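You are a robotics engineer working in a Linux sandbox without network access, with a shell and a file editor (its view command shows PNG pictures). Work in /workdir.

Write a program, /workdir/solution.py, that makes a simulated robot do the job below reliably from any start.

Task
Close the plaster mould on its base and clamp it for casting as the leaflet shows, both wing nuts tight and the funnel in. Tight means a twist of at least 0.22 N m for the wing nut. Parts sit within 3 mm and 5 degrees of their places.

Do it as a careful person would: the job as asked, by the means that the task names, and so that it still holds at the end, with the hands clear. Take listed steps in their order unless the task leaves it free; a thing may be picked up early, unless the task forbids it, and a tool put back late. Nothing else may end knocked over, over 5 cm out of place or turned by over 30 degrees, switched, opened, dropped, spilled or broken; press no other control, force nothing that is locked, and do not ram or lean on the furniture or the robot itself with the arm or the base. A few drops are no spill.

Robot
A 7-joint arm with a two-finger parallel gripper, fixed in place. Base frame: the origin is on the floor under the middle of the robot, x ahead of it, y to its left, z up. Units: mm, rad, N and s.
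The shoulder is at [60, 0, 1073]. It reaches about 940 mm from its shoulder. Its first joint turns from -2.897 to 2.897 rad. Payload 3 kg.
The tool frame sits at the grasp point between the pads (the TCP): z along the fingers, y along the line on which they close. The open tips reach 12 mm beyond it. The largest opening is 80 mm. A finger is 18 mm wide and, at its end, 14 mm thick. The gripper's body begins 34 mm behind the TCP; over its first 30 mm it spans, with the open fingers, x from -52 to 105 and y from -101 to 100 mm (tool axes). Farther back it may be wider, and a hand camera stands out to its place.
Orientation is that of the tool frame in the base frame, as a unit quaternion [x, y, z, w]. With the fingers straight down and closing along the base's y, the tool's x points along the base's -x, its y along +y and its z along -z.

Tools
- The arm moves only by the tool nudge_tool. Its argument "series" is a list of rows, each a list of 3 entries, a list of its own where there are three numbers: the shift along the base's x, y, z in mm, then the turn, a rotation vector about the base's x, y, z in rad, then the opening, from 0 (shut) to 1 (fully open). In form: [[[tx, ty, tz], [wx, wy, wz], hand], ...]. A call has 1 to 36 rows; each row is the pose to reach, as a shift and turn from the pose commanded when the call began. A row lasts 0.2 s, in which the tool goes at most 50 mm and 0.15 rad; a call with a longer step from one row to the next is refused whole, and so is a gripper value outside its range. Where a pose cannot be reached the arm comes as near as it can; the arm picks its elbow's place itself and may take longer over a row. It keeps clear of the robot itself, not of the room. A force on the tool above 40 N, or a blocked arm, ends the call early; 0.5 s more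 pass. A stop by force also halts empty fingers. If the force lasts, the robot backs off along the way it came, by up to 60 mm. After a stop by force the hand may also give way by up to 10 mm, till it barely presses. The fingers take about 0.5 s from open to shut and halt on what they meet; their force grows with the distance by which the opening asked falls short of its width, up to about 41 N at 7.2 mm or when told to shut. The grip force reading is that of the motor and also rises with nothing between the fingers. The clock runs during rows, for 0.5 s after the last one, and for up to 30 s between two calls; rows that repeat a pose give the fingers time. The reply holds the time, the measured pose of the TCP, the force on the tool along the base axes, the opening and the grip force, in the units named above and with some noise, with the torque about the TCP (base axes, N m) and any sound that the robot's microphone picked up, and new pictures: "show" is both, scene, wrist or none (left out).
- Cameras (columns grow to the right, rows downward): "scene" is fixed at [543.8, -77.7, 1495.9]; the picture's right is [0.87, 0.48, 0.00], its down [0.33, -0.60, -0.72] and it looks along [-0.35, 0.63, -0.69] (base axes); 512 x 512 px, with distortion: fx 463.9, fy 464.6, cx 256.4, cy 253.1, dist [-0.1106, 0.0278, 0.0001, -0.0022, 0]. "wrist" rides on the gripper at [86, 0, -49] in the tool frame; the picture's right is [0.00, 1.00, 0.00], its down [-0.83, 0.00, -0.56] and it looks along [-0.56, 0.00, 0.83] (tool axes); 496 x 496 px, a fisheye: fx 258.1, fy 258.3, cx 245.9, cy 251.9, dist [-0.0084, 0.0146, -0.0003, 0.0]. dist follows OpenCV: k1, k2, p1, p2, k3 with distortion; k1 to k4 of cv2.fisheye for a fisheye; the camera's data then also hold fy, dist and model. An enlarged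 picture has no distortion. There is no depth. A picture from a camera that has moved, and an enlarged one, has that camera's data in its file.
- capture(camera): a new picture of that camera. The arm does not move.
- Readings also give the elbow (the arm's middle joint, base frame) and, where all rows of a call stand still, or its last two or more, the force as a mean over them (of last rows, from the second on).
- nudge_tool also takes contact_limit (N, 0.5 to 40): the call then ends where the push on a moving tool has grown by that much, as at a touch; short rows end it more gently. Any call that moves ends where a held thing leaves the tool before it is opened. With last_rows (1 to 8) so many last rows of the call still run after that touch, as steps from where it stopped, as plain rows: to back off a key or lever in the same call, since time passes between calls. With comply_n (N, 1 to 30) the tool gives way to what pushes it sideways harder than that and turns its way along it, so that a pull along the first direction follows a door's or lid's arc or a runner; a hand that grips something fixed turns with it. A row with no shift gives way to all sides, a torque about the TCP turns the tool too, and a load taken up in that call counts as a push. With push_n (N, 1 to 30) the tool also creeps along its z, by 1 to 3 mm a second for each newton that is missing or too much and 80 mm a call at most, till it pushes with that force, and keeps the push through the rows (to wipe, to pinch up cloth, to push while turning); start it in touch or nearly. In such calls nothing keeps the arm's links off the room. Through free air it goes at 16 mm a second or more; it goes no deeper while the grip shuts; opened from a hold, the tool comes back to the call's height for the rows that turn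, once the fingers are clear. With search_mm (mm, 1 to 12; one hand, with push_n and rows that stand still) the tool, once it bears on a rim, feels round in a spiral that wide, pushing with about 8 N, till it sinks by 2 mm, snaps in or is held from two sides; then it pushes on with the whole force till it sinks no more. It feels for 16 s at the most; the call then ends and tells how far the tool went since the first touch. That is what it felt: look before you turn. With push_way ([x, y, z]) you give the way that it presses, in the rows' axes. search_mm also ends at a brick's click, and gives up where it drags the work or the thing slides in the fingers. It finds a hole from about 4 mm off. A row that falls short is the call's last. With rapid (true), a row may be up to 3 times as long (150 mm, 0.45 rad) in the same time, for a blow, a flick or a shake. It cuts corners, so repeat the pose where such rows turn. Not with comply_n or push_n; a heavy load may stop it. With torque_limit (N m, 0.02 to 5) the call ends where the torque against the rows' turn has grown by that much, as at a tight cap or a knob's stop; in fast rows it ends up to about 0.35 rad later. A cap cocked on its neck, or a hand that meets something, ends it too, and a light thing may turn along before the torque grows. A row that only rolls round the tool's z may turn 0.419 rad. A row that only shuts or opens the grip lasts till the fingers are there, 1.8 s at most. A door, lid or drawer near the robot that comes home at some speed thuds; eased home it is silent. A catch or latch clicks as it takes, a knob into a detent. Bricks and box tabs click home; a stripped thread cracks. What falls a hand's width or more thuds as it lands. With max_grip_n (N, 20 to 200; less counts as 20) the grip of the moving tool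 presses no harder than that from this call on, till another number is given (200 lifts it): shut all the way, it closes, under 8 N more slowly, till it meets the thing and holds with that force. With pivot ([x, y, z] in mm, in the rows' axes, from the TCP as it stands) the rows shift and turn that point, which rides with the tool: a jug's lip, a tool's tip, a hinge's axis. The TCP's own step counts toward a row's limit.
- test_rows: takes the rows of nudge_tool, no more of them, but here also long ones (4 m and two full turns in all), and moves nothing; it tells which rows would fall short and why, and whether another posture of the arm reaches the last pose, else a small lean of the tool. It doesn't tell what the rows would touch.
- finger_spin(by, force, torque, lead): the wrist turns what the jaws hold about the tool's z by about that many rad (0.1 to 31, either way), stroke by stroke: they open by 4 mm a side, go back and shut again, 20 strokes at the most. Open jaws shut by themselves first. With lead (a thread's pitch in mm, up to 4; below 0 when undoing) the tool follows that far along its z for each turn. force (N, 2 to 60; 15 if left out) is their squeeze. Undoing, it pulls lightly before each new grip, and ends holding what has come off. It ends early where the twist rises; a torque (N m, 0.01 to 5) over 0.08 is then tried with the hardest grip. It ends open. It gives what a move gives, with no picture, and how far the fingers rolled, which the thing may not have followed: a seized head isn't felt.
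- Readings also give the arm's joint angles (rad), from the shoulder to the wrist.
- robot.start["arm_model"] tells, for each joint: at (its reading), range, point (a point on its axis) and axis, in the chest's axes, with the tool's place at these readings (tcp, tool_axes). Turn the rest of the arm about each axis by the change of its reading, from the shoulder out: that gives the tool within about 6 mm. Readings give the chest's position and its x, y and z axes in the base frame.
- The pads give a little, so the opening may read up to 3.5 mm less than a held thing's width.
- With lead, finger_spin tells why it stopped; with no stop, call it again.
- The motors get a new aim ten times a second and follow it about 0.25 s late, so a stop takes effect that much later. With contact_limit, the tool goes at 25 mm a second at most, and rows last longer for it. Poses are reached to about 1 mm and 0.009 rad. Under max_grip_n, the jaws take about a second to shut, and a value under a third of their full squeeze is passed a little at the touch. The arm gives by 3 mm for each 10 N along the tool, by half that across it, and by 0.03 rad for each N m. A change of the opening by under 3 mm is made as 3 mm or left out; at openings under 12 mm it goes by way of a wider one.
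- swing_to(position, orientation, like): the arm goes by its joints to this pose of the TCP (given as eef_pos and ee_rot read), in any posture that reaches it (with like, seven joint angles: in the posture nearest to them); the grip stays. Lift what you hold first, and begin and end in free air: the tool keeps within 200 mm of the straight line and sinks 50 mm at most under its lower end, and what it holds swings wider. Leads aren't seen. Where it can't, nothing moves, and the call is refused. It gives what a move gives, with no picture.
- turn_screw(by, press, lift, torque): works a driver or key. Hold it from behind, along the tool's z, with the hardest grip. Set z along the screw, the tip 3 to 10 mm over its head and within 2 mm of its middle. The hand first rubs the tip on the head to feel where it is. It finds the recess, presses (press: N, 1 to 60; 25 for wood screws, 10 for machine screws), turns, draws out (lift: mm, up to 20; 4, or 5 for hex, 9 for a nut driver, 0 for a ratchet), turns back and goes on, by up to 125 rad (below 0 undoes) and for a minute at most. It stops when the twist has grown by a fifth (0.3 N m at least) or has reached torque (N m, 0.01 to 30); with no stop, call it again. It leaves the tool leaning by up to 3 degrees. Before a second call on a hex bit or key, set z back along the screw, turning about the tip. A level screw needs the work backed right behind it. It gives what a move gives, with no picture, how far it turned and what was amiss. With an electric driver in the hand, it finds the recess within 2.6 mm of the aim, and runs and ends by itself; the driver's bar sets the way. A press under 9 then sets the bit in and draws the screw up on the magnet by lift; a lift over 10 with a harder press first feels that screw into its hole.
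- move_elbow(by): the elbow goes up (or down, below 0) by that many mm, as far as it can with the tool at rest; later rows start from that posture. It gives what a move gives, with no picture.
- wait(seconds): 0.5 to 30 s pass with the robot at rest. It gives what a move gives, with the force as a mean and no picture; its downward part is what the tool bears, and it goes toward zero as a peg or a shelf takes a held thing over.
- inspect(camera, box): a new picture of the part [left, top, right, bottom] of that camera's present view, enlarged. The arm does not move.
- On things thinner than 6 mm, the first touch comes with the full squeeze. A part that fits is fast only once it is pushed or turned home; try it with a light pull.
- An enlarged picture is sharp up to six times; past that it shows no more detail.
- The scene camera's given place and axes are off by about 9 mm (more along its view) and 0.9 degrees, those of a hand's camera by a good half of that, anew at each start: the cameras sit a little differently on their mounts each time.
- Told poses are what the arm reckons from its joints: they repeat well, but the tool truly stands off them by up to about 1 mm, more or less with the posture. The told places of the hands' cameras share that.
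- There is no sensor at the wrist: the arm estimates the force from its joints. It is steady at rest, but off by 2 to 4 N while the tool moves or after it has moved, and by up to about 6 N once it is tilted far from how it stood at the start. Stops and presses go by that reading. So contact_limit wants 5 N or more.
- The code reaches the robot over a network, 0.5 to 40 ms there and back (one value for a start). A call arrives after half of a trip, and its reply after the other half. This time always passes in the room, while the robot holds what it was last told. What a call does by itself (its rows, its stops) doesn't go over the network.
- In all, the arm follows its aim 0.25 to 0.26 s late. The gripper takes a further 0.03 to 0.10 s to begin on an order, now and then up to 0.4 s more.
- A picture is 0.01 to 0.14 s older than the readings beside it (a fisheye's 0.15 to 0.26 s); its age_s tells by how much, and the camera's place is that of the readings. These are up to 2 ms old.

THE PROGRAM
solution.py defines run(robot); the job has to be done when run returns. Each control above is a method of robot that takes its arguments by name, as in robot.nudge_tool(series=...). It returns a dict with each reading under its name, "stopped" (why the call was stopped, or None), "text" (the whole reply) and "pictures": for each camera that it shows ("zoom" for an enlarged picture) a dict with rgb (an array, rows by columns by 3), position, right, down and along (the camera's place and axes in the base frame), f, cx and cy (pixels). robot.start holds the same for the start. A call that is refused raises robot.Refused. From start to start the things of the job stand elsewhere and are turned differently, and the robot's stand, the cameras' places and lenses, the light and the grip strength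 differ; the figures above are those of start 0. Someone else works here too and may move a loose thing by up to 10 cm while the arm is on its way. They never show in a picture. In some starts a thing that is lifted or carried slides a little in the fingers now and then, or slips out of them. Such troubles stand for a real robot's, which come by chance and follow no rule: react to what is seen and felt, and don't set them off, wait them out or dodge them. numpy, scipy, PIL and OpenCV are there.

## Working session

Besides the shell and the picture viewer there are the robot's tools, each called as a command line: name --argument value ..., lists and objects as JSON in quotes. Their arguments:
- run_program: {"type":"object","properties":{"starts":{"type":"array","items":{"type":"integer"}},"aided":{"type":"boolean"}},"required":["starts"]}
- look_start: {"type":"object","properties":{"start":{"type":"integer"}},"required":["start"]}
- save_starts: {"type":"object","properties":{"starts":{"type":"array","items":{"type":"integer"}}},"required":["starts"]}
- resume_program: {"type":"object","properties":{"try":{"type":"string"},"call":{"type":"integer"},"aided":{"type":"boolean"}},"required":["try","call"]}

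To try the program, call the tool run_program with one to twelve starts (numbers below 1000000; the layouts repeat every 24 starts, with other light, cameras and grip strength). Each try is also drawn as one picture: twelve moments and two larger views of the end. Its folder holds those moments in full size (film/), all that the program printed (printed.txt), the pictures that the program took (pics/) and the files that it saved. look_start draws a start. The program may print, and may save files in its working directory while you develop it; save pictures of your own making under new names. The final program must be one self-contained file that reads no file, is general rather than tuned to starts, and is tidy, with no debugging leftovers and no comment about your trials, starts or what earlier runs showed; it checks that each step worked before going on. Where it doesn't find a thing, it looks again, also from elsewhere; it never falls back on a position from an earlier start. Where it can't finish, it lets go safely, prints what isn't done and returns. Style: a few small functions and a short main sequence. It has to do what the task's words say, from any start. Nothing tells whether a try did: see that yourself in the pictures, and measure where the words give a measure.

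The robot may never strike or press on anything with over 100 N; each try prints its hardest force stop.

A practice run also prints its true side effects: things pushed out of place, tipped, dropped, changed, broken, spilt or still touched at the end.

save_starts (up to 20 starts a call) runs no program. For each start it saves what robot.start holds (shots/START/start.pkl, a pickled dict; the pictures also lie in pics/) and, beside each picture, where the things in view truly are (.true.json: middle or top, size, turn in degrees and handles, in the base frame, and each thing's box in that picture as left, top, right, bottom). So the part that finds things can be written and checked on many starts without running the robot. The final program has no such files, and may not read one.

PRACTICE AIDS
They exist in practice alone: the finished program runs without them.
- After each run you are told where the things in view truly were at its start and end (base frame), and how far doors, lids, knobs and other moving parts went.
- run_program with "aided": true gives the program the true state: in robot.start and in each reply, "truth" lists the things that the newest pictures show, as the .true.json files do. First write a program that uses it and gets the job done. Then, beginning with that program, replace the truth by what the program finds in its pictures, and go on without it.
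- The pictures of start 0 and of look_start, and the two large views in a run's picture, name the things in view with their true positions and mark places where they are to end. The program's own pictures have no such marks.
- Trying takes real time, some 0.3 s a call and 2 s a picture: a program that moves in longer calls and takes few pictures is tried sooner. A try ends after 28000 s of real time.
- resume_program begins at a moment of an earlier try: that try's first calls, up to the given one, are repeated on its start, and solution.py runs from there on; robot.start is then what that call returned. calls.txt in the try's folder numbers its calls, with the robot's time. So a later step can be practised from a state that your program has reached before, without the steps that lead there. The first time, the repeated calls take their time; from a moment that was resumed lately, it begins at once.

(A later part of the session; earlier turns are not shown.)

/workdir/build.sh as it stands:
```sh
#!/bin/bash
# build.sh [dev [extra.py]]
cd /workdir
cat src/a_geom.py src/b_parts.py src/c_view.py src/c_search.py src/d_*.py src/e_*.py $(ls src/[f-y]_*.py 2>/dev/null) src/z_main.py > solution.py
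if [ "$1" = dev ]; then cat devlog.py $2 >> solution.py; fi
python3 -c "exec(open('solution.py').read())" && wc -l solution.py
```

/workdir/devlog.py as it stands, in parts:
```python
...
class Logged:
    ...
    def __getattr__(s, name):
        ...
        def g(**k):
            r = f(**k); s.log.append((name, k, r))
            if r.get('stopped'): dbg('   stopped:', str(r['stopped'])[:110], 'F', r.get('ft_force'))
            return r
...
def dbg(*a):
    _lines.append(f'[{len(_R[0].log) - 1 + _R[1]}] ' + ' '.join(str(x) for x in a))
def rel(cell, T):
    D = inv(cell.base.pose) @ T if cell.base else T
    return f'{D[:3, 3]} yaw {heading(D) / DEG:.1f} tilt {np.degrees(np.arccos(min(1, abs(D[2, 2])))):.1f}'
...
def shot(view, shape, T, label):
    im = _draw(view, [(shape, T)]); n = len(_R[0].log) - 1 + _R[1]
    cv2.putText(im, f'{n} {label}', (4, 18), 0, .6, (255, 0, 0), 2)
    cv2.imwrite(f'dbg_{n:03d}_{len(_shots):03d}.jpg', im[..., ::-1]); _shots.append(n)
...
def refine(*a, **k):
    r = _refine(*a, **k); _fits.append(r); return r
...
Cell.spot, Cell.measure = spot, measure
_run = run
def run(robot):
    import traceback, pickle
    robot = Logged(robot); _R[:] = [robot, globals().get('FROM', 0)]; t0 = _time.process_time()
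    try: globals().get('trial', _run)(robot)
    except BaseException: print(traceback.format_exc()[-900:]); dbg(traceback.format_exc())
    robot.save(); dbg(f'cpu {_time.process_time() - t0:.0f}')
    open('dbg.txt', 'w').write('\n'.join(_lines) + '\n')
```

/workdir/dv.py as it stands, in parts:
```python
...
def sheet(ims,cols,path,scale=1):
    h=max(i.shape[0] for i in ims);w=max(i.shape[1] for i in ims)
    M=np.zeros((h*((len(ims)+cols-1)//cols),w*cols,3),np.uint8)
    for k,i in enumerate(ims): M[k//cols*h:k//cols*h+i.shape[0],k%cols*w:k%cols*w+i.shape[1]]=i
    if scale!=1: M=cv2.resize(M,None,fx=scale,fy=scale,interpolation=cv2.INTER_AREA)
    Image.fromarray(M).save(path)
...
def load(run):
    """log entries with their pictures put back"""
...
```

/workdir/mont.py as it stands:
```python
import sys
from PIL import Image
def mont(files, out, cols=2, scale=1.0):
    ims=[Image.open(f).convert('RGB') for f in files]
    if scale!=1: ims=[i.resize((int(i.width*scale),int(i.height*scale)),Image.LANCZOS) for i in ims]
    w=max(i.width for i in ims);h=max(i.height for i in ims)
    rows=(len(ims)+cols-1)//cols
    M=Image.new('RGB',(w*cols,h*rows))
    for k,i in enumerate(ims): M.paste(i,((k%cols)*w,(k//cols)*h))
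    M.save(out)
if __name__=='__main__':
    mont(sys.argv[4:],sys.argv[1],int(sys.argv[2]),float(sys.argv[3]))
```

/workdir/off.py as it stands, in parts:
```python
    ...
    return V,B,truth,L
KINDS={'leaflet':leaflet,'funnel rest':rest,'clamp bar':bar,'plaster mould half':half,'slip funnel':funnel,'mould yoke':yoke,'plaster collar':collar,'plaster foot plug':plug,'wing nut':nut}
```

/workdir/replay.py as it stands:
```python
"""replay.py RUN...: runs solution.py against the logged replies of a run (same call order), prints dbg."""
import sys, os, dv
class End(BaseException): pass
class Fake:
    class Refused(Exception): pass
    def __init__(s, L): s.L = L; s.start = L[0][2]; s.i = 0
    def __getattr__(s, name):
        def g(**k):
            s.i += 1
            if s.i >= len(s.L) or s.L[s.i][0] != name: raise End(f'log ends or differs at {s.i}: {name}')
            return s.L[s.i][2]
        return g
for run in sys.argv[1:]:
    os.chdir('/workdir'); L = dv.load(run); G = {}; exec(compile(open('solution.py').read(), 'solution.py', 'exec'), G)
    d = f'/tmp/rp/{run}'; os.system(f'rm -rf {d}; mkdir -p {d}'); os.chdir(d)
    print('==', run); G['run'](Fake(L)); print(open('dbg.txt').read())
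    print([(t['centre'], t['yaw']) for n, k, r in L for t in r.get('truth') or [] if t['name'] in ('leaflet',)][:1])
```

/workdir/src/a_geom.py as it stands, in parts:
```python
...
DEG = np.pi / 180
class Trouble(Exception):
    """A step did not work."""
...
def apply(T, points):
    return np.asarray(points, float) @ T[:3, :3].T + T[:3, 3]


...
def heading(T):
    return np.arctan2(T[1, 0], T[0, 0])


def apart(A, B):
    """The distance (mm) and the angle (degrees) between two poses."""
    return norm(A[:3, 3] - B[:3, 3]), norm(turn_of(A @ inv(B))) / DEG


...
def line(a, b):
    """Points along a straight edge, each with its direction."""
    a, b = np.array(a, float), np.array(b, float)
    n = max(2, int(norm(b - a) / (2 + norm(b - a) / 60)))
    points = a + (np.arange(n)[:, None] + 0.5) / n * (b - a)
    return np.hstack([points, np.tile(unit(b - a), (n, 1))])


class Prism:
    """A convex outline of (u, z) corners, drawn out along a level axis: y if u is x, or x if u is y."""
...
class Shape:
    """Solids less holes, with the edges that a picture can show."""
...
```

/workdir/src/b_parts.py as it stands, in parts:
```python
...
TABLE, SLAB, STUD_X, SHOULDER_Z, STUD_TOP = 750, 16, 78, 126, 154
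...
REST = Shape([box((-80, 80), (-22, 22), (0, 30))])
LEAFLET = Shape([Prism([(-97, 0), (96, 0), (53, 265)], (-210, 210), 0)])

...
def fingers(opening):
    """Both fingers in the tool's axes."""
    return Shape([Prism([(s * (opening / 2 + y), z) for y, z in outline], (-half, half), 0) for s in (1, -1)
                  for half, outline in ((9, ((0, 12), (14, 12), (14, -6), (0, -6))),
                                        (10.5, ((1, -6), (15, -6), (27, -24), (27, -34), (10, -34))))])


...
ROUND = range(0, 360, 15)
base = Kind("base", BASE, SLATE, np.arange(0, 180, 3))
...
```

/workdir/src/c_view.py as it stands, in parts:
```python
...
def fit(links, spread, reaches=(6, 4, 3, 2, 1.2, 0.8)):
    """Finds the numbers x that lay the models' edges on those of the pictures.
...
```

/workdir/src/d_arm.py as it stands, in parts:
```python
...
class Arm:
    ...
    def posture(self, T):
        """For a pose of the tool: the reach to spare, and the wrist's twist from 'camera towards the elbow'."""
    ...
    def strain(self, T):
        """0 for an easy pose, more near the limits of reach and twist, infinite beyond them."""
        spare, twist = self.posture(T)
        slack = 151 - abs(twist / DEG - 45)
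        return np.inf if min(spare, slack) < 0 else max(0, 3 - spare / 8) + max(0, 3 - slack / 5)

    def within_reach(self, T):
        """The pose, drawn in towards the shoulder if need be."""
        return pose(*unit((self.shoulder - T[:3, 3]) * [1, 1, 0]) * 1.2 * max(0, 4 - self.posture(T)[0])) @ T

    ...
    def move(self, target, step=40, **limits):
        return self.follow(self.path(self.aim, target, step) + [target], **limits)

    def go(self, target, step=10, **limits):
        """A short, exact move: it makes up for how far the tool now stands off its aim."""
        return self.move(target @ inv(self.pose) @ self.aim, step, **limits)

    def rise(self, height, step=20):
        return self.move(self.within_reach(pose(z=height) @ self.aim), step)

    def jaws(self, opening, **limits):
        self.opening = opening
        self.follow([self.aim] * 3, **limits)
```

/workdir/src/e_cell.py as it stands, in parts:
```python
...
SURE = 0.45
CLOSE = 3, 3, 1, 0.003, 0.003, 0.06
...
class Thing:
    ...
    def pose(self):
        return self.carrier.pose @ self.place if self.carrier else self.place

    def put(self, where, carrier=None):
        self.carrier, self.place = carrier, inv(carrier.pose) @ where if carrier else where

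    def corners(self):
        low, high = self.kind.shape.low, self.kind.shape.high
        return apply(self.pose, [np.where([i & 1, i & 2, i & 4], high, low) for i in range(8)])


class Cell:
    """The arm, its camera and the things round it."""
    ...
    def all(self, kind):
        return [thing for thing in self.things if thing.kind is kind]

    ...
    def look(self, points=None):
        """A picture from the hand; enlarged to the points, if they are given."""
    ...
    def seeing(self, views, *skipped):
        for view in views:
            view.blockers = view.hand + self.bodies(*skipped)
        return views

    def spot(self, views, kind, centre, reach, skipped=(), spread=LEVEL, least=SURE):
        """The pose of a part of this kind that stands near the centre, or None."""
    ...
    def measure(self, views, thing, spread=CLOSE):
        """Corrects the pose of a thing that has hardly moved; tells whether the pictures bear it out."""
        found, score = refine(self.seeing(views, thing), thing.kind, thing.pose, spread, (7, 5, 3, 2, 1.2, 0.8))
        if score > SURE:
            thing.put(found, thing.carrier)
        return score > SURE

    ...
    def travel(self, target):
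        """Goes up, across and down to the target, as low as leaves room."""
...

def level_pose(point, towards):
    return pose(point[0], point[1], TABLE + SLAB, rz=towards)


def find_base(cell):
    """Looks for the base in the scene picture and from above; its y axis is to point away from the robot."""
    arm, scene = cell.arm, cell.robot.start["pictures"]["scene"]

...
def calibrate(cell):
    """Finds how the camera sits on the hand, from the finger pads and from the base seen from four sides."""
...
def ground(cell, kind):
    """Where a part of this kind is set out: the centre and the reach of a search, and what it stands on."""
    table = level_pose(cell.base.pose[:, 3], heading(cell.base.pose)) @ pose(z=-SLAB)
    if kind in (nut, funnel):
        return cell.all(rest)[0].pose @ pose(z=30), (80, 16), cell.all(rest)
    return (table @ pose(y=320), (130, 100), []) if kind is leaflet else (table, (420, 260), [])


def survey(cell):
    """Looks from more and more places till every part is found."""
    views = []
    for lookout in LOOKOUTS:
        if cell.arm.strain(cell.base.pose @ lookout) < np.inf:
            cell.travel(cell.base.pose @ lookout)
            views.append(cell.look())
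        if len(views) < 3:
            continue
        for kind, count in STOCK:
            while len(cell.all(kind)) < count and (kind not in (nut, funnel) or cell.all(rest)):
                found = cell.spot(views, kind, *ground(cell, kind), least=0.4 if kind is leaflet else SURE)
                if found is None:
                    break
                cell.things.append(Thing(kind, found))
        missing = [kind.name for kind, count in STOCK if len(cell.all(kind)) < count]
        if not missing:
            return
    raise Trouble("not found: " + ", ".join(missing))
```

View /workdir/v/a.png

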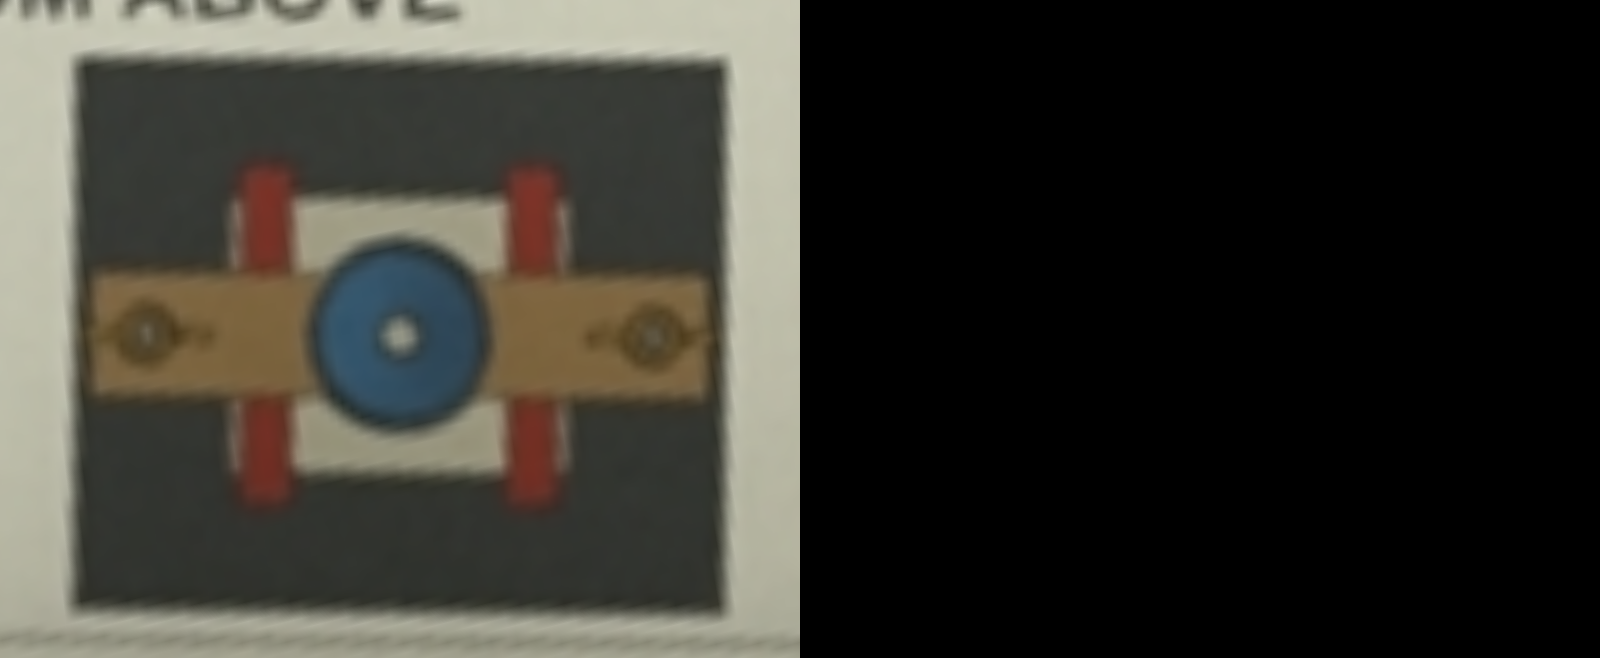

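View /workdir/start0/pics/000_scene.png

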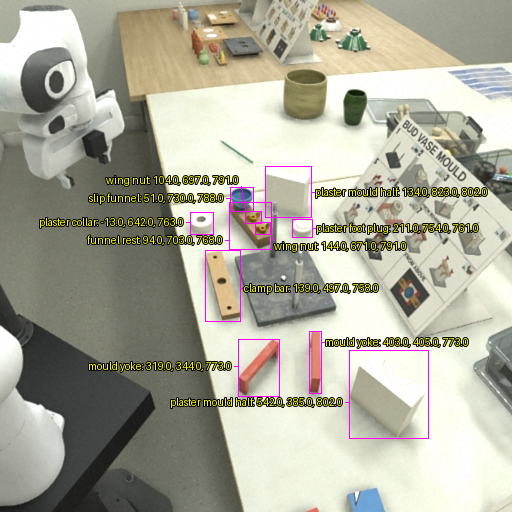

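```bash
cd /workdir && python3 - <<'E'
s=open('src/b_parts.py').read()
s=s.replace('''LEAFLET = Shape([Prism([(-97, 0), (96, 0), (53, 265)], (-210, 210), 0)])''','''LEAFLET = Shape([Prism([(-97, 0), (96, 0), (53, 265)], (-210, 210), 0)], [],
                [line((x0, 150 * up0 - 97, 265 * up0), (x1, 150 * up1 - 97, 265 * up1)) for x0, up0, x1, up1 in (
                    (-201, 0.325, 201, 0.325), (-201, 0.615, 201, 0.615), (84, 0.05, 165, 0.05), (84, 0.275, 165, 0.275),
                    (84, 0.05, 84, 0.275), (165, 0.05, 165, 0.275))])''')
open('src/b_parts.py','w').write(s)
s=open('src/e_cell.py').read()
s=s.replace("least=0.4 if kind is leaflet else SURE","least=0.35 if kind is leaflet else SURE")
open('src/e_cell.py','w').write(s)
E
cat > src/f_steps.py <<'E'


# ---------------------------------------------------------------- taking and setting

IN_HAND = 2.5, 0.4, 2.5, 0.004, 0.06, 0.004


def locate(cell, thing):
    """Looks for a loose thing where it was, and then round about; tells whether it was still there."""
    kind, before = thing.kind, thing.pose
    under = cell.all(rest) if kind in (nut, funnel) else []
    centre = pose(*before[:3, 3], rz=heading(before))
    view = cell.look(thing.corners())
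    found = cell.spot([view], kind, centre, (15, 15), [thing, *under], CLOSE)
    if found is None:
        found = cell.spot([cell.look()], kind, centre, (130, 130), [thing, *under])
    if found is None:
        raise Trouble(f"the {kind.name} is lost")
    thing.put(found)
    shift, turn = apart(found, before)
    return shift < 8 and turn < 10


def choose_grip(cell, thing, grips, goals, beside=()):
    """The grip and the goal that leave the hand most room, both where it takes the thing and where it lets go."""
    known, best = {}, (-np.inf, None, None)

    def merit(tool, opening, *skipped):
        key = (tool.round(2) + 0.0).tobytes(), opening
        if key not in known:
            known[key] = -cell.arm.strain(tool)
            if known[key] > -np.inf:
                room = min(cell.room(pose(z=z) @ tool, opening, skipped) for z in (0, 20, 45))
                known[key] += min(room, 10) if room > 2 else -np.inf
        return known[key]

    for grip in sorted(grips, key=lambda grip: grip.cost):
        if 20 - grip.cost <= best[0]:
            break
        here = merit(thing.pose @ grip.tool, grip.opening, thing) - grip.cost
        for goal in goals:
            if here + 10 > best[0]:
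                total = here + merit(goal @ grip.tool, grip.width + 7, thing, *beside)
                best = max(best, (total, grip, goal), key=lambda choice: choice[0])
    return best[1:]


def pick_up(cell, thing, grip):
    """Takes the thing; tells False, and leaves it, if it is no longer where it was."""
    arm = cell.arm
    arm.opening = grip.opening
    clear = thing.kind.shape.high[2] - grip.tool[2, 3] + 12
    cell.travel(arm.within_reach(pose(z=clear + 35) @ thing.pose @ grip.tool))
    if not locate(cell, thing):
        return False
    tool = thing.pose @ grip.tool
    arm.go(pose(z=clear + 5) @ tool)
    if not arm.go(tool, 4, contact_limit=8):
        raise Trouble(f"the fingers met something above the {thing.kind.name}")
    arm.jaws(0)
    if abs(arm.width - grip.width) > 3:
        arm.jaws(grip.opening)
        raise Trouble(f"the fingers missed the {thing.kind.name}")
    thing.carrier, thing.place = arm, inv(grip.tool)
    if not arm.rise(30, 8):
        raise Trouble(f"the {thing.kind.name} did not come up")
    return True


def measure_grasp(cell, views, thing):
    """Corrects where the thing sits in the fingers."""
    kind, tool, place = thing.kind, cell.arm.pose, thing.place
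    cell.seeing(views, thing)
    x, support = fit([(v, kind.shape, lambda x: inv(cell.mount) @ pose(*x) @ place) for v in views], IN_HAND,
                     (8, 5, 3, 2, 1.2, 0.8))
    if support < SURE:
        raise Trouble(f"the {kind.name} is not seen in the fingers")
    thing.place = pose(*x) @ place
    return x, support


def aim_at(cell, thing, place, offset):
    """Holds the thing near its place on the base and measures both; returns the tool's pose for that place."""
    cell.travel(cell.base.pose @ offset @ place @ inv(thing.place))
    target = apply(cell.base.pose @ place @ inv(thing.pose), thing.corners())
    views = [cell.look(), cell.look(np.vstack([thing.corners(), target]))]
    measure_grasp(cell, views, thing)
    if not cell.measure(views, cell.base):
        raise Trouble("the base is not where it was")
    return cell.base.pose @ place @ inv(thing.place)


def lower(arm, tool, press):
    """Presses the load down at this pose of the tool; tells whether it got there."""
    arm.go(pose(z=-2 - 0.3 * press) @ tool, 2.5, contact_limit=press)
    return arm.pose[2, 3] - tool[2, 3] < 1.5


def let_go(cell, thing, play, carrier=None):
    arm = cell.arm
    arm.move(arm.pose)
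    thing.put(thing.pose, carrier)
    arm.jaws(arm.width + play)
    arm.rise(thing.kind.shape.high[2] - (arm.pose[2, 3] - thing.pose[2, 3]) + 45, 6)


def in_place(cell, thing, place):
    """Looks whether the thing sits in its place on the base."""
    views = [cell.look(), cell.look(thing.corners())]
    if not (cell.measure(views, cell.base) and cell.measure(views, thing, (2, 2, 2, 0.03, 0.03, 0.05))):
        return False
    shift, turn = apart(thing.place, place)
    return shift < 2 and turn < 3


Step = namedtuple("Step", "name kind place hover aside")
STEPS = [Step("foot plug", plug, pose(), pose(z=22), 0),
         Step("rear half", half, pose(), pose(0, 12, 28), 8),
         Step("front half", half, pose(rz=np.pi), pose(0, -20, 28), -8),
         Step("first yoke", yoke, pose(-41, 0, 72), pose(z=48), 0),
         Step("second yoke", yoke, pose(41, 0, 72), pose(z=48), 0),
         Step("collar", collar, pose(z=100), pose(z=28), 0),
         Step("bar", bar, pose(z=SHOULDER_Z), pose(z=38), 0)]


def assemble(cell, step):
    arm, kind = cell.arm, step.kind
    alike = [0] if kind is half else ROUND if len(kind.turns) == 1 else [0, 180]
    beside = [t for t in cell.all(half) if t.carrier and kind is half]
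    for _ in range(4):
        goals = [cell.base.pose @ step.place @ pose(rz=turn * DEG) for turn in alike]
        plans = [(thing, *choose_grip(cell, thing, kind.grips, goals, beside)) for thing in cell.all(kind) if not thing.carrier]
        plans = [plan for plan in plans if plan[1]]
        if not plans:
            raise Trouble(f"no way to take the {kind.name}")
        thing, grip, goal = plans[0]
        place = inv(cell.base.pose) @ goal
        if pick_up(cell, thing, grip):
            break
    tool = aim_at(cell, thing, place, step.hover)
    if step.aside:
        aside = pose(*cell.base.pose[:3, 1] * step.aside)
        arm.go(pose(z=2) @ aside @ tool)
        arm.go(pose(z=1) @ tool, 1.5, contact_limit=6)
    else:
        arm.go(pose(z=step.hover[2, 3] - 6) @ tool)
    seated = lower(arm, tool, 12)
    print(step.name, seated, (inv(cell.base.pose) @ thing.pose)[:3, 3], arm.reply["ft_force"])
    let_go(cell, thing, 3.5 if beside else 8, cell.base)
    print("  ", in_place(cell, thing, place), thing.place[:3, 3], apart(thing.place, place)[1])
E
cat > src/z_main.py <<'E'


def run(robot):
    cell = Cell(robot)
    find_base(cell)
    calibrate(cell)
    survey(cell)
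    for step in STEPS:
        assemble(cell, step)
E
python3 - <<'E'
s=open('/workdir/devlog.py').read()
s=s.replace("_run = run\n",'''_mg, _cg = measure_grasp, choose_grip
def measure_grasp(cell, views, thing):
    try: r = _mg(cell, views, thing); dbg('grasp', thing.kind.name, r[0][:3], r[0][3:] / DEG, f'{r[1]:.2f} w', cell.arm.width); return r
    finally: shot(views[-1], thing.kind.shape, thing.pose, 'grasp')
def choose_grip(cell, thing, *a, **k):
    t0 = _time.process_time(); g, goal = _cg(cell, thing, *a, **k)
    if g is None: dbg('grip', thing.kind.name, 'none')
    else:
        A, B = thing.pose @ g.tool, goal @ g.tool
        dbg('grip', thing.kind.name, f'cost {g.cost:.1f}', rel(cell, A), '->', rel(cell, B), 'room %.0f %.0f' % (cell.room(A, g.opening, [thing]), cell.room(B, g.width + 7, [thing])), 'spare %.0f' % cell.arm.posture(A)[0], f'{_time.process_time() - t0:.1f}s')
    return g, goal
_print = print
def print(*a): _print(*a); dbg('PRINT', *a)
_run = run
''')
s=s.replace("except BaseException: print(traceback.format_exc()[-900:]); dbg(traceback.format_exc())","except BaseException: _print(traceback.format_exc()[-300:]); dbg(traceback.format_exc())")
open('/workdir/devlog.py','w').write(s)
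E
./build.sh dev; (python3 replay.py 008_start{2,4,6} > v/o1.txt 2>&1 &  python3 replay.py 008_start{9,10,11} > v/o2.txt 2>&1; wait); cat v/o1.txt v/o2.txt | grep -E "==|leaflet|NONE|grip|cpu|Err|End" | cut -c1-190
```

```text
940 solution.py
== 008_start2
    if s.i >= len(s.L) or s.L[s.i][0] != name: raise End(f'log ends or differs at {s.i}: {name}')
End: log ends or differs at 21: inspect
[19] spot leaflet 3 0.54 next 0.54 [-85.3 306.9 -15.6] yaw 0.0 tilt 0.0 
[19] grip plug cost 0.0 [ 15.6 140.   -1.1] yaw -120.0 tilt 0.0 -> [-0.  -0.  14.5] yaw -30.0 tilt 0.0 room 19 8 spare 39 1.1s
    if pick_up(cell, thing, grip):
    if s.i >= len(s.L) or s.L[s.i][0] != name: raise End(f'log ends or differs at {s.i}: {name}')
End: log ends or differs at 21: inspect
[20] cpu 22
== 008_start4
    if s.i >= len(s.L) or s.L[s.i][0] != name: raise End(f'log ends or differs at {s.i}: {name}')
End: log ends or differs at 21: inspect
[19] spot leaflet 3 0.59 next 0.43 [-40.8 316.8 -15.1] yaw -2.2 tilt 0.0 
[19] grip plug cost 0.0 [-161.9 -112.1   -0.6] yaw 75.0 tilt 0.0 -> [-0.   0.  14.5] yaw -150.0 tilt 0.0 room 20 7 spare 213 1.2s
    if pick_up(cell, thing, grip):
    if s.i >= len(s.L) or s.L[s.i][0] != name: raise End(f'log ends or differs at {s.i}: {name}')
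End: log ends or differs at 21: inspect
[20] cpu 21
== 008_start6
    if s.i >= len(s.L) or s.L[s.i][0] != name: raise End(f'log ends or differs at {s.i}: {name}')
End: log ends or differs at 21: inspect
[19] spot leaflet 3 0.50 next 0.47 [ 28. 307. -16.] yaw 2.4 tilt 0.0 
[19] grip plug cost 0.0 [-102.  -143.7   -1.5] yaw 75.0 tilt 0.0 -> [-0.   0.  14.5] yaw -150.0 tilt 0.0 room 11 8 spare 185 1.2s
    if pick_up(cell, thing, grip):
    if s.i >= len(s.L) or s.L[s.i][0] != name: raise End(f'log ends or differs at {s.i}: {name}')
End: log ends or differs at 21: inspect
[20] cpu 20
== 008_start9
    if s.i >= len(s.L) or s.L[s.i][0] != name: raise End(f'log ends or differs at {s.i}: {name}')
End: log ends or differs at 21: inspect
[19] spot leaflet 3 0.57 next 0.45 [ 25.3 304.6 -17.5] yaw -5.5 tilt 0.0 
[19] grip plug cost 0.0 [-182.7 -128.8   -3. ] yaw -105.0 tilt 0.0 -> [-0.  -0.  14.5] yaw -135.0 tilt 0.0 room 10 5 spare 159 3.5s
    if pick_up(cell, thing, grip):
    if s.i >= len(s.L) or s.L[s.i][0] != name: raise End(f'log ends or differs at {s.i}: {name}')
End: log ends or differs at 21: inspect
[20] cpu 24
== 008_start10
    if s.i >= len(s.L) or s.L[s.i][0] != name: raise End(f'log ends or differs at {s.i}: {name}')
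End: log ends or differs at 20: nudge_tool
[19] spot leaflet 3 0.70 next 0.50 [-57.1 301.8 -16.1] yaw -6.8 tilt 0.0 
[19] grip plug cost 0.0 [-301.5   81.4   -1.6] yaw -15.0 tilt 0.0 -> [ 0.   0.  14.5] yaw 30.0 tilt 0.0 room 7 7 spare 6 1.1s
    if pick_up(cell, thing, grip):
    cell.travel(arm.within_reach(pose(z=clear + 35) @ thing.pose @ grip.tool))
    if s.i >= len(s.L) or s.L[s.i][0] != name: raise End(f'log ends or differs at {s.i}: {name}')
End: log ends or differs at 20: nudge_tool
[19] cpu 21
== 008_start11
    if s.i >= len(s.L) or s.L[s.i][0] != name: raise End(f'log ends or differs at {s.i}: {name}')
End: log ends or differs at 21: inspect
[19] spot leaflet 3 0.67 next 0.49 [-104.5  300.   -16.1] yaw 4.4 tilt 0.0 
[19] grip plug cost 0.0 [-185.4 -152.5   -1.6] yaw 0.0 tilt 0.0 -> [-0.   0.  14.5] yaw 30.0 tilt 0.0 room 12 7 spare 232 1.1s
    if pick_up(cell, thing, grip):
    if s.i >= len(s.L) or s.L[s.i][0] != name: raise End(f'log ends or differs at {s.i}: {name}')
End: log ends or differs at 21: inspect
[20] cpu 21
```

```bash
cd /workdir && python3 - <<'E'
s=open('src/e_cell.py').read()
s=s.replace('''def level_pose(point, towards):
    return pose(point[0], point[1], TABLE + SLAB, rz=towards)
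''','''def level_pose(point, towards):
    return pose(point[0], point[1], TABLE + SLAB, rz=towards)


def levelled(T):
    return pose(*T[:3, 3], rz=heading(T))
''')
s=s.replace("table = level_pose(cell.base.pose[:, 3], heading(cell.base.pose)) @ pose(z=-SLAB)","table = levelled(cell.base.pose) @ pose(z=-SLAB)")
s=s.replace('''        found, score = refine(self.seeing(views, thing), thing.kind, thing.pose, spread, (7, 5, 3, 2, 1.2, 0.8))''','''        found, score = refine(self.seeing(views, thing), thing.kind, levelled(thing.pose), spread, (7, 5, 3, 2, 1.2, 0.8))''')
open('src/e_cell.py','w').write(s)
E
./build.sh dev
```

```text
944 solution.py
```

run_program --starts '[11]' --aided true

```text
start 11: the program ran to its end; ended at 141 s after 76 calls; force stops 0; side effects: none; picture: runs/009_start11/film.png
truly, at the start (base frame, mm): plaster foot plug middle [122.0, 555.0, 761.0], turned 153.0 degrees; plaster mould half middle [305.0, 740.0, 802.0], turned -86.0 degrees; plaster mould half middle [584.0, 365.0, 802.0], turned 153.0 degrees; mould yoke middle [415.0, 287.0, 773.0], turned -104.0 degrees; mould yoke middle [506.0, 444.0, 773.0], turned -73.0 degrees; plaster collar middle [107.0, 647.0, 763.0], turned 51.0 degrees; clamp bar middle [262.0, 431.0, 758.0], turned -55.0 degrees; slip funnel middle [134.0, 726.0, 788.0], turned 138.0 degrees; wing nut middle [180.0, 684.0, 791.0], turned 48.0 degrees; wing nut middle [216.0, 651.0, 791.0], turned 48.0 degrees; funnel rest middle [171.0, 692.0, 768.0], turned -42.0 degrees; casting base middle [361.0, 530.0, 835.0], turned -45.0 degrees
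truly, at the end (base frame, mm): plaster mould half middle [373.0, 544.0, 820.0], turned -45.0 degrees; plaster mould half middle [347.0, 517.0, 820.0], turned 135.0 degrees; mould yoke middle [355.0, 362.0, 768.0], turned -94.0 degrees; mould yoke middle [506.0, 444.0, 773.0], turned -73.0 degrees; plaster collar middle [107.0, 647.0, 763.0], turned 51.0 degrees; clamp bar middle [262.0, 431.0, 758.0], turned -55.0 degrees; slip funnel middle [134.0, 726.0, 788.0], turned 138.0 degrees; wing nut middle [180.0, 684.0, 791.0], turned 48.0 degrees; wing nut middle [216.0, 651.0, 791.0], turned 48.0 degrees; casting base middle [361.0, 530.0, 835.0], turned -45.0 degrees; red picture tile middle [622.0, 106.0, 757.0], turned 140.0 degrees; blue picture tile middle [686.0, 177.0, 757.0], turned -140.0 degrees
truly, parts that move: spares box back clip turns from 0 (shut) to 120 (open) degrees: 0 at the start, 0 to 0 on the way, 0 at the end
foot plug False [0.2 0.6 1.5] [-0.9, 0.1, 1.8]
   True [-0.2 -0.1  1.5] 0.194901669981461
rear half True [-0.1  0.4  0.8] [-0.5, 1.0, 7.6]
   True [-0.5  0.4  1.5] 0.19334970302344534
front half True [-0.2  0.5  1.5] [-2.1, -0.1, -2.0]
   True [-0.2  0.   1.9] 0.1838631508065089
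^^^^^^^^^^^^^^^^^^^^^^^^^^^^^^^^^^^^^
  File "solution.py", line 616, in travel
    raise Trouble(f"the arm was stopped on its way: {arm.reply['stopped']}")
<run_path>.Trouble: the arm was stopped on its way: stopped in row 5: the held thing left the tool; the commanded pose is now the measured one
```

```bash
cd /workdir; tail -n +15 runs/009_start11/dbg.txt | cut -c1-200 | head -48; cat > shots.sh <<'E'
#!/bin/bash
# shots.sh RUN from to cols scale
cd /workdir; python3 mont.py v/a.png ${4:-4} ${5:-0.75} $(ls runs/$1/dbg_*.jpg | awk -F'dbg_' -v a=$2 -v b=$3 '{n=substr($2,1,3)+0; if(n>=a&&n<=b)print}')
E
chmod +x shots.sh; ./shots.sh 009_start11 20 99 5 0.7
```

```text
[19] grip plug cost 0.0 [-185.1 -152.6   -1.5] yaw 0.0 tilt 0.0 -> [ 0.   0.  14.5] yaw 30.0 tilt 0.0 room 12 7 spare 232 1.1s
[21] spot plug 1 0.83 next 0.23 [-185.1 -151.7  -16.8] yaw 0.0 tilt 0.0 
[28] grasp plug [-0.5 -0.1 -0.9] [0.  0.3 0. ] 0.77 w 46.5
[28] measure base  0.82 by [-0.1 -0.1  0.2] [0.  0.1 0.1]  
[30]    stopped: stopped in row 10: the force on the tool changed by as much as was asked; the commanded pose now lies on the r F [-0.9, 0.1, 1.8]
[30] PRINT foot plug False [0.2 0.6 1.5] [-0.9, 0.1, 1.8]
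[35] measure base  0.81 by [ 0.2  0.6 -0. ] [-0.1 -0.  -0.2]  
[35] measure plug  0.85 by [-0.8 -0.5  0. ] [-0. -0. -0.] [-0.2 -0.1  1.5] yaw 29.9 tilt 0.1 
[35] PRINT    True [-0.2 -0.1  1.5] 0.194901669981461
[35] grip mould half cost 0.0 [-182.8  111.7   82.6] yaw -41.1 tilt 0.1 -> [-0. 25. 99.] yaw 0.0 tilt 0.0 room 30 7 spare 19 0.0s
[35] grip mould half cost 0.0 [277.   34.   83.2] yaw -161.6 tilt 0.1 -> [-0. 25. 99.] yaw 0.0 tilt 0.0 room 30 7 spare 168 0.0s
[37] spot mould half 1 0.85 next 0.31 [-199.9   94.3  -17.3] yaw -41.3 tilt 0.1 
[44] grasp mould half [ 0.3  0.4 -0.4] [ 0.2 -0.1  0.1] 0.92 w 33.3
[44] measure base  0.78 by [ 0.2 -0.5  0.4] [ 0.1 -0.1  0.1]  
[47] PRINT rear half True [-0.1  0.4  0.8] [-0.5, 1.0, 7.6]
[52] measure base  0.79 by [ 0.1  0.  -0.5] [-0.2  0.1 -0.1]  
[52] measure mould half  0.91 by [-0.5  0.1  0.7] [ 0.1 -0.  -0.1] [-0.5  0.4  1.5] yaw 0.2 tilt 0.0 
[52] PRINT    True [-0.5  0.4  1.5] 0.19334970302344534
[52] grip mould half cost 0.0 [276.7  34.3  83.1] yaw 18.4 tilt 0.1 -> [ -0. -25.  99.] yaw -0.0 tilt 0.0 room 30 -1 spare 168 0.0s
[54] spot mould half 1 0.84 next 0.32 [268.4  59.3 -16.3] yaw -161.6 tilt 0.1 
[61] grasp mould half [ 0.2 -0.5 -0.6] [-0.2  0.1 -0.1] 0.86 w 33.3
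[61] measure base  0.84 by [-0.   0.1  0.3] [ 0.  -0.1  0.1]  
[64]    stopped: stopped in row 4: the force on the tool changed by as much as was asked; the commanded pose now lies on the ro F [-2.1, -0.1, -2.0]
[64] PRINT front half True [-0.2  0.5  1.5] [-2.1, -0.1, -2.0]
[69] measure base  0.80 by [-0.1  0.3 -0.2] [-0.   0.  -0.1]  
[69] measure mould half  0.84 by [-0.1  0.6  0.5] [ 0.  -0.1  0. ] [-0.2  0.   1.9] yaw -179.9 tilt 0.1 
[69] PRINT    True [-0.2  0.   1.9] 0.1838631508065089
[69] grip yoke cost 0.0 [ 183.1 -151.4   30.6] yaw 31.5 tilt 0.1 -> [-41.  33. 119.] yaw -90.0 tilt 0.0 room 30 5 spare 357 0.5s
[69] grip yoke cost 0.5 [178.8  69.7  30.9] yaw -118.2 tilt 0.1 -> [-41.  33. 119.] yaw -90.0 tilt 0.0 room 30 5 spare 138 0.6s
[71] spot yoke 1 0.95 next 0.80 [ 211.3 -133.5  -17.2] yaw 121.2 tilt 0.1 
[76]    stopped: stopped in row 5: the held thing left the tool; the commanded pose is now the measured one F [-1.4, 1.4, 0.4]
[76] Traceback (most recent call last):
  File "solution.py", line 941, in run
    try: globals().get('trial', _run)(robot)
         ~~~~~~~~~~~~~~~~~~~~~~~~~~~~^^^^^^^
  File "solution.py", line 865, in run
    assemble(cell, step)
    ~~~~~~~~^^^^^^^^^^^^
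  File "solution.py", line 846, in assemble
    tool = aim_at(cell, thing, place, step.hover)
  File "solution.py", line 790, in aim_at
    cell.travel(cell.base.pose @ offset @ place @ inv(thing.place))
    ~~~~~~~~~~~^^^^^^^^^^^^^^^^^^^^^^^^^^^^^^^^^^^^^^^^^^^^^^^^^^^^
  File "solution.py", line 616, in travel
    raise Trouble(f"the arm was stopped on its way: {arm.reply['stopped']}")
<run_path>.Trouble: the arm was stopped on its way: stopped in row 5: the held thing left the tool; the commanded pose is now the measured one

[76] cpu 27
```

View /workdir/v/a.png

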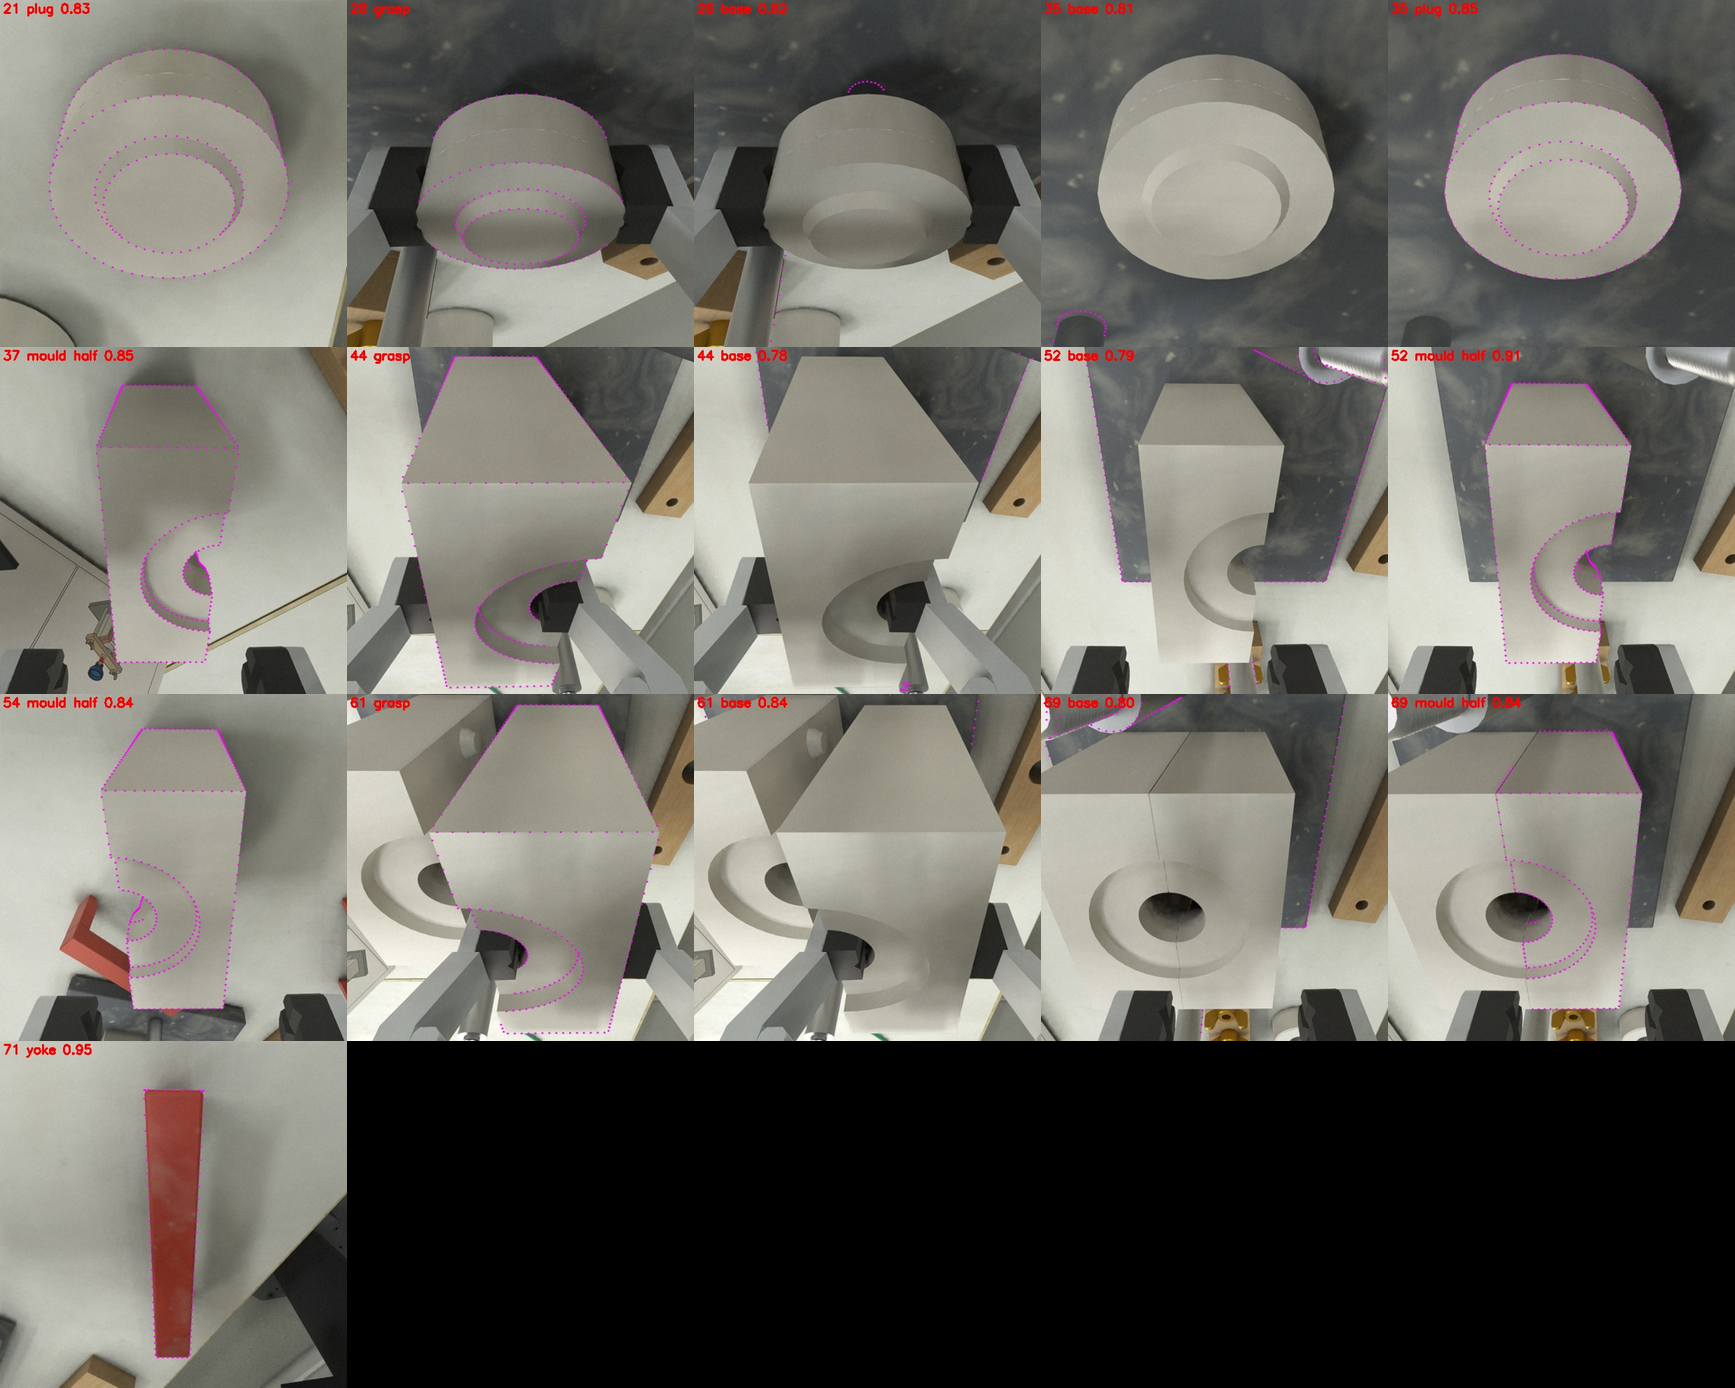

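```bash
cd /workdir && python3 - <<'E'
from dv import *
L=load('009_start11')
for i in (29,30,64,72,73,74,75,76):
    n,k,r=L[i]; print(i,n,len(k.get('series',[])),k['series'][min(4,len(k['series'])-1)][0] if 'series' in k else '', r['eef_pos'],r['gripper_width'],r['gripper_force'],r['ft_force'],r['time'])
print(L[30][2]['stopped']); print(L[76][2]['text'][:900])
P=[p for n,k,r in L[1:] for c,p in r['pictures'].items()]
import cv2
sheet([cv2.resize(P[3]['rgb'][30:200,40:210],None,fx=3,fy=3,interpolation=cv2.INTER_CUBIC),cv2.resize(P[2]['rgb'][30:200,160:330],None,fx=3,fy=3,interpolation=cv2.INTER_CUBIC)],2,'v/b.png')
E
ls runs/009_start11/film; python3 mont.py v/a.png 2 1 $(ls runs/009_start11/film/* | tail -2) v/b.png
```

```text
29 nudge_tool 2 [0.7427835672779679, -0.379842837081128, -6.306439822489438] [361.0, 530.6, 796.1] 46.5 42.9 [-1.0, 0.6, -0.1] 71.6
30 nudge_tool 10 [-0.31186198164664347, -0.09972406525082533, -12.223274359728066] [361.0, 530.7, 781.2] 46.5 42.4 [-0.9, 0.1, 1.8] 74.1
64 nudge_tool 4 [0.186014635696381, 1.076713588752682, -6.892370754521494] [342.3, 513.1, 866.1] 33.3 41.9 [-2.1, -0.1, -2.0] 123.6
72 nudge_tool 5 [-0.08204880743454623, 0.8980731874846697, -30.717916232602988] [382.6, 294.9, 813.3] 28.1 0.0 [-0.4, 1.5, 0.7] 134.3
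73 nudge_tool 6 [0.7170301456519041, -0.2037004755558769, -17.31607584300184] [384.0, 294.5, 795.5] 28.1 0.0 [0.6, 0.3, 0.8] 136.1
74 nudge_tool 3 [0.0, 0.0, 0.0] [384.0, 294.5, 795.5] 15.2 42.8 [1.0, 0.2, 0.6] 137.4
75 nudge_tool 5 [0.0, 0.0, 30.0] [383.5, 294.7, 825.7] 15.2 43.2 [-0.4, 0.8, -1.4] 139.0
76 nudge_tool 23 [-1.6630608167262153, 16.959531130054813, 107.17915704181189] [382.4, 308.6, 933.0] 0.0 31.4 [-1.4, 1.4, 0.4] 140.5
stopped in row 10: the force on the tool changed by as much as was asked; the commanded pose now lies on the row's line, as far along as the tool got
time: 140.5
eef_pos: [382.4, 308.6, 933.0]
ee_rot: [0.985, -0.174, -0.002, -0.001]
ft_force: [-1.4, 1.4, 0.4]
moment: [-0.24, -0.15, -0.03]
gripper_width: 0.0
gripper_force: 31.4
joint angles: [0.756, -0.073, 0.007, 2.56, 0.007, 0.654, -2.037]
elbow: [102.0, 41.0, 1393.9]
joints allow a turn about the tool's z of: [4.014, -1.571]
chest position: [-0.0, -0.0, 1072.8]
chest axes: [[1.0, 0.0, 0.0], [0.0, 1.0, 0.0], [0.0, 0.0, 1.0]]
stopped in row 5: the held thing left the tool; the commanded pose is now the measured one
00_0s.png
01_13s.png
02_22s.png
03_38s.png
04_63s.png
05_76s.png
06_83s.png
07_95s.png
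08_106s.png
09_120s.png
10_128s.png
11_141s.png
```

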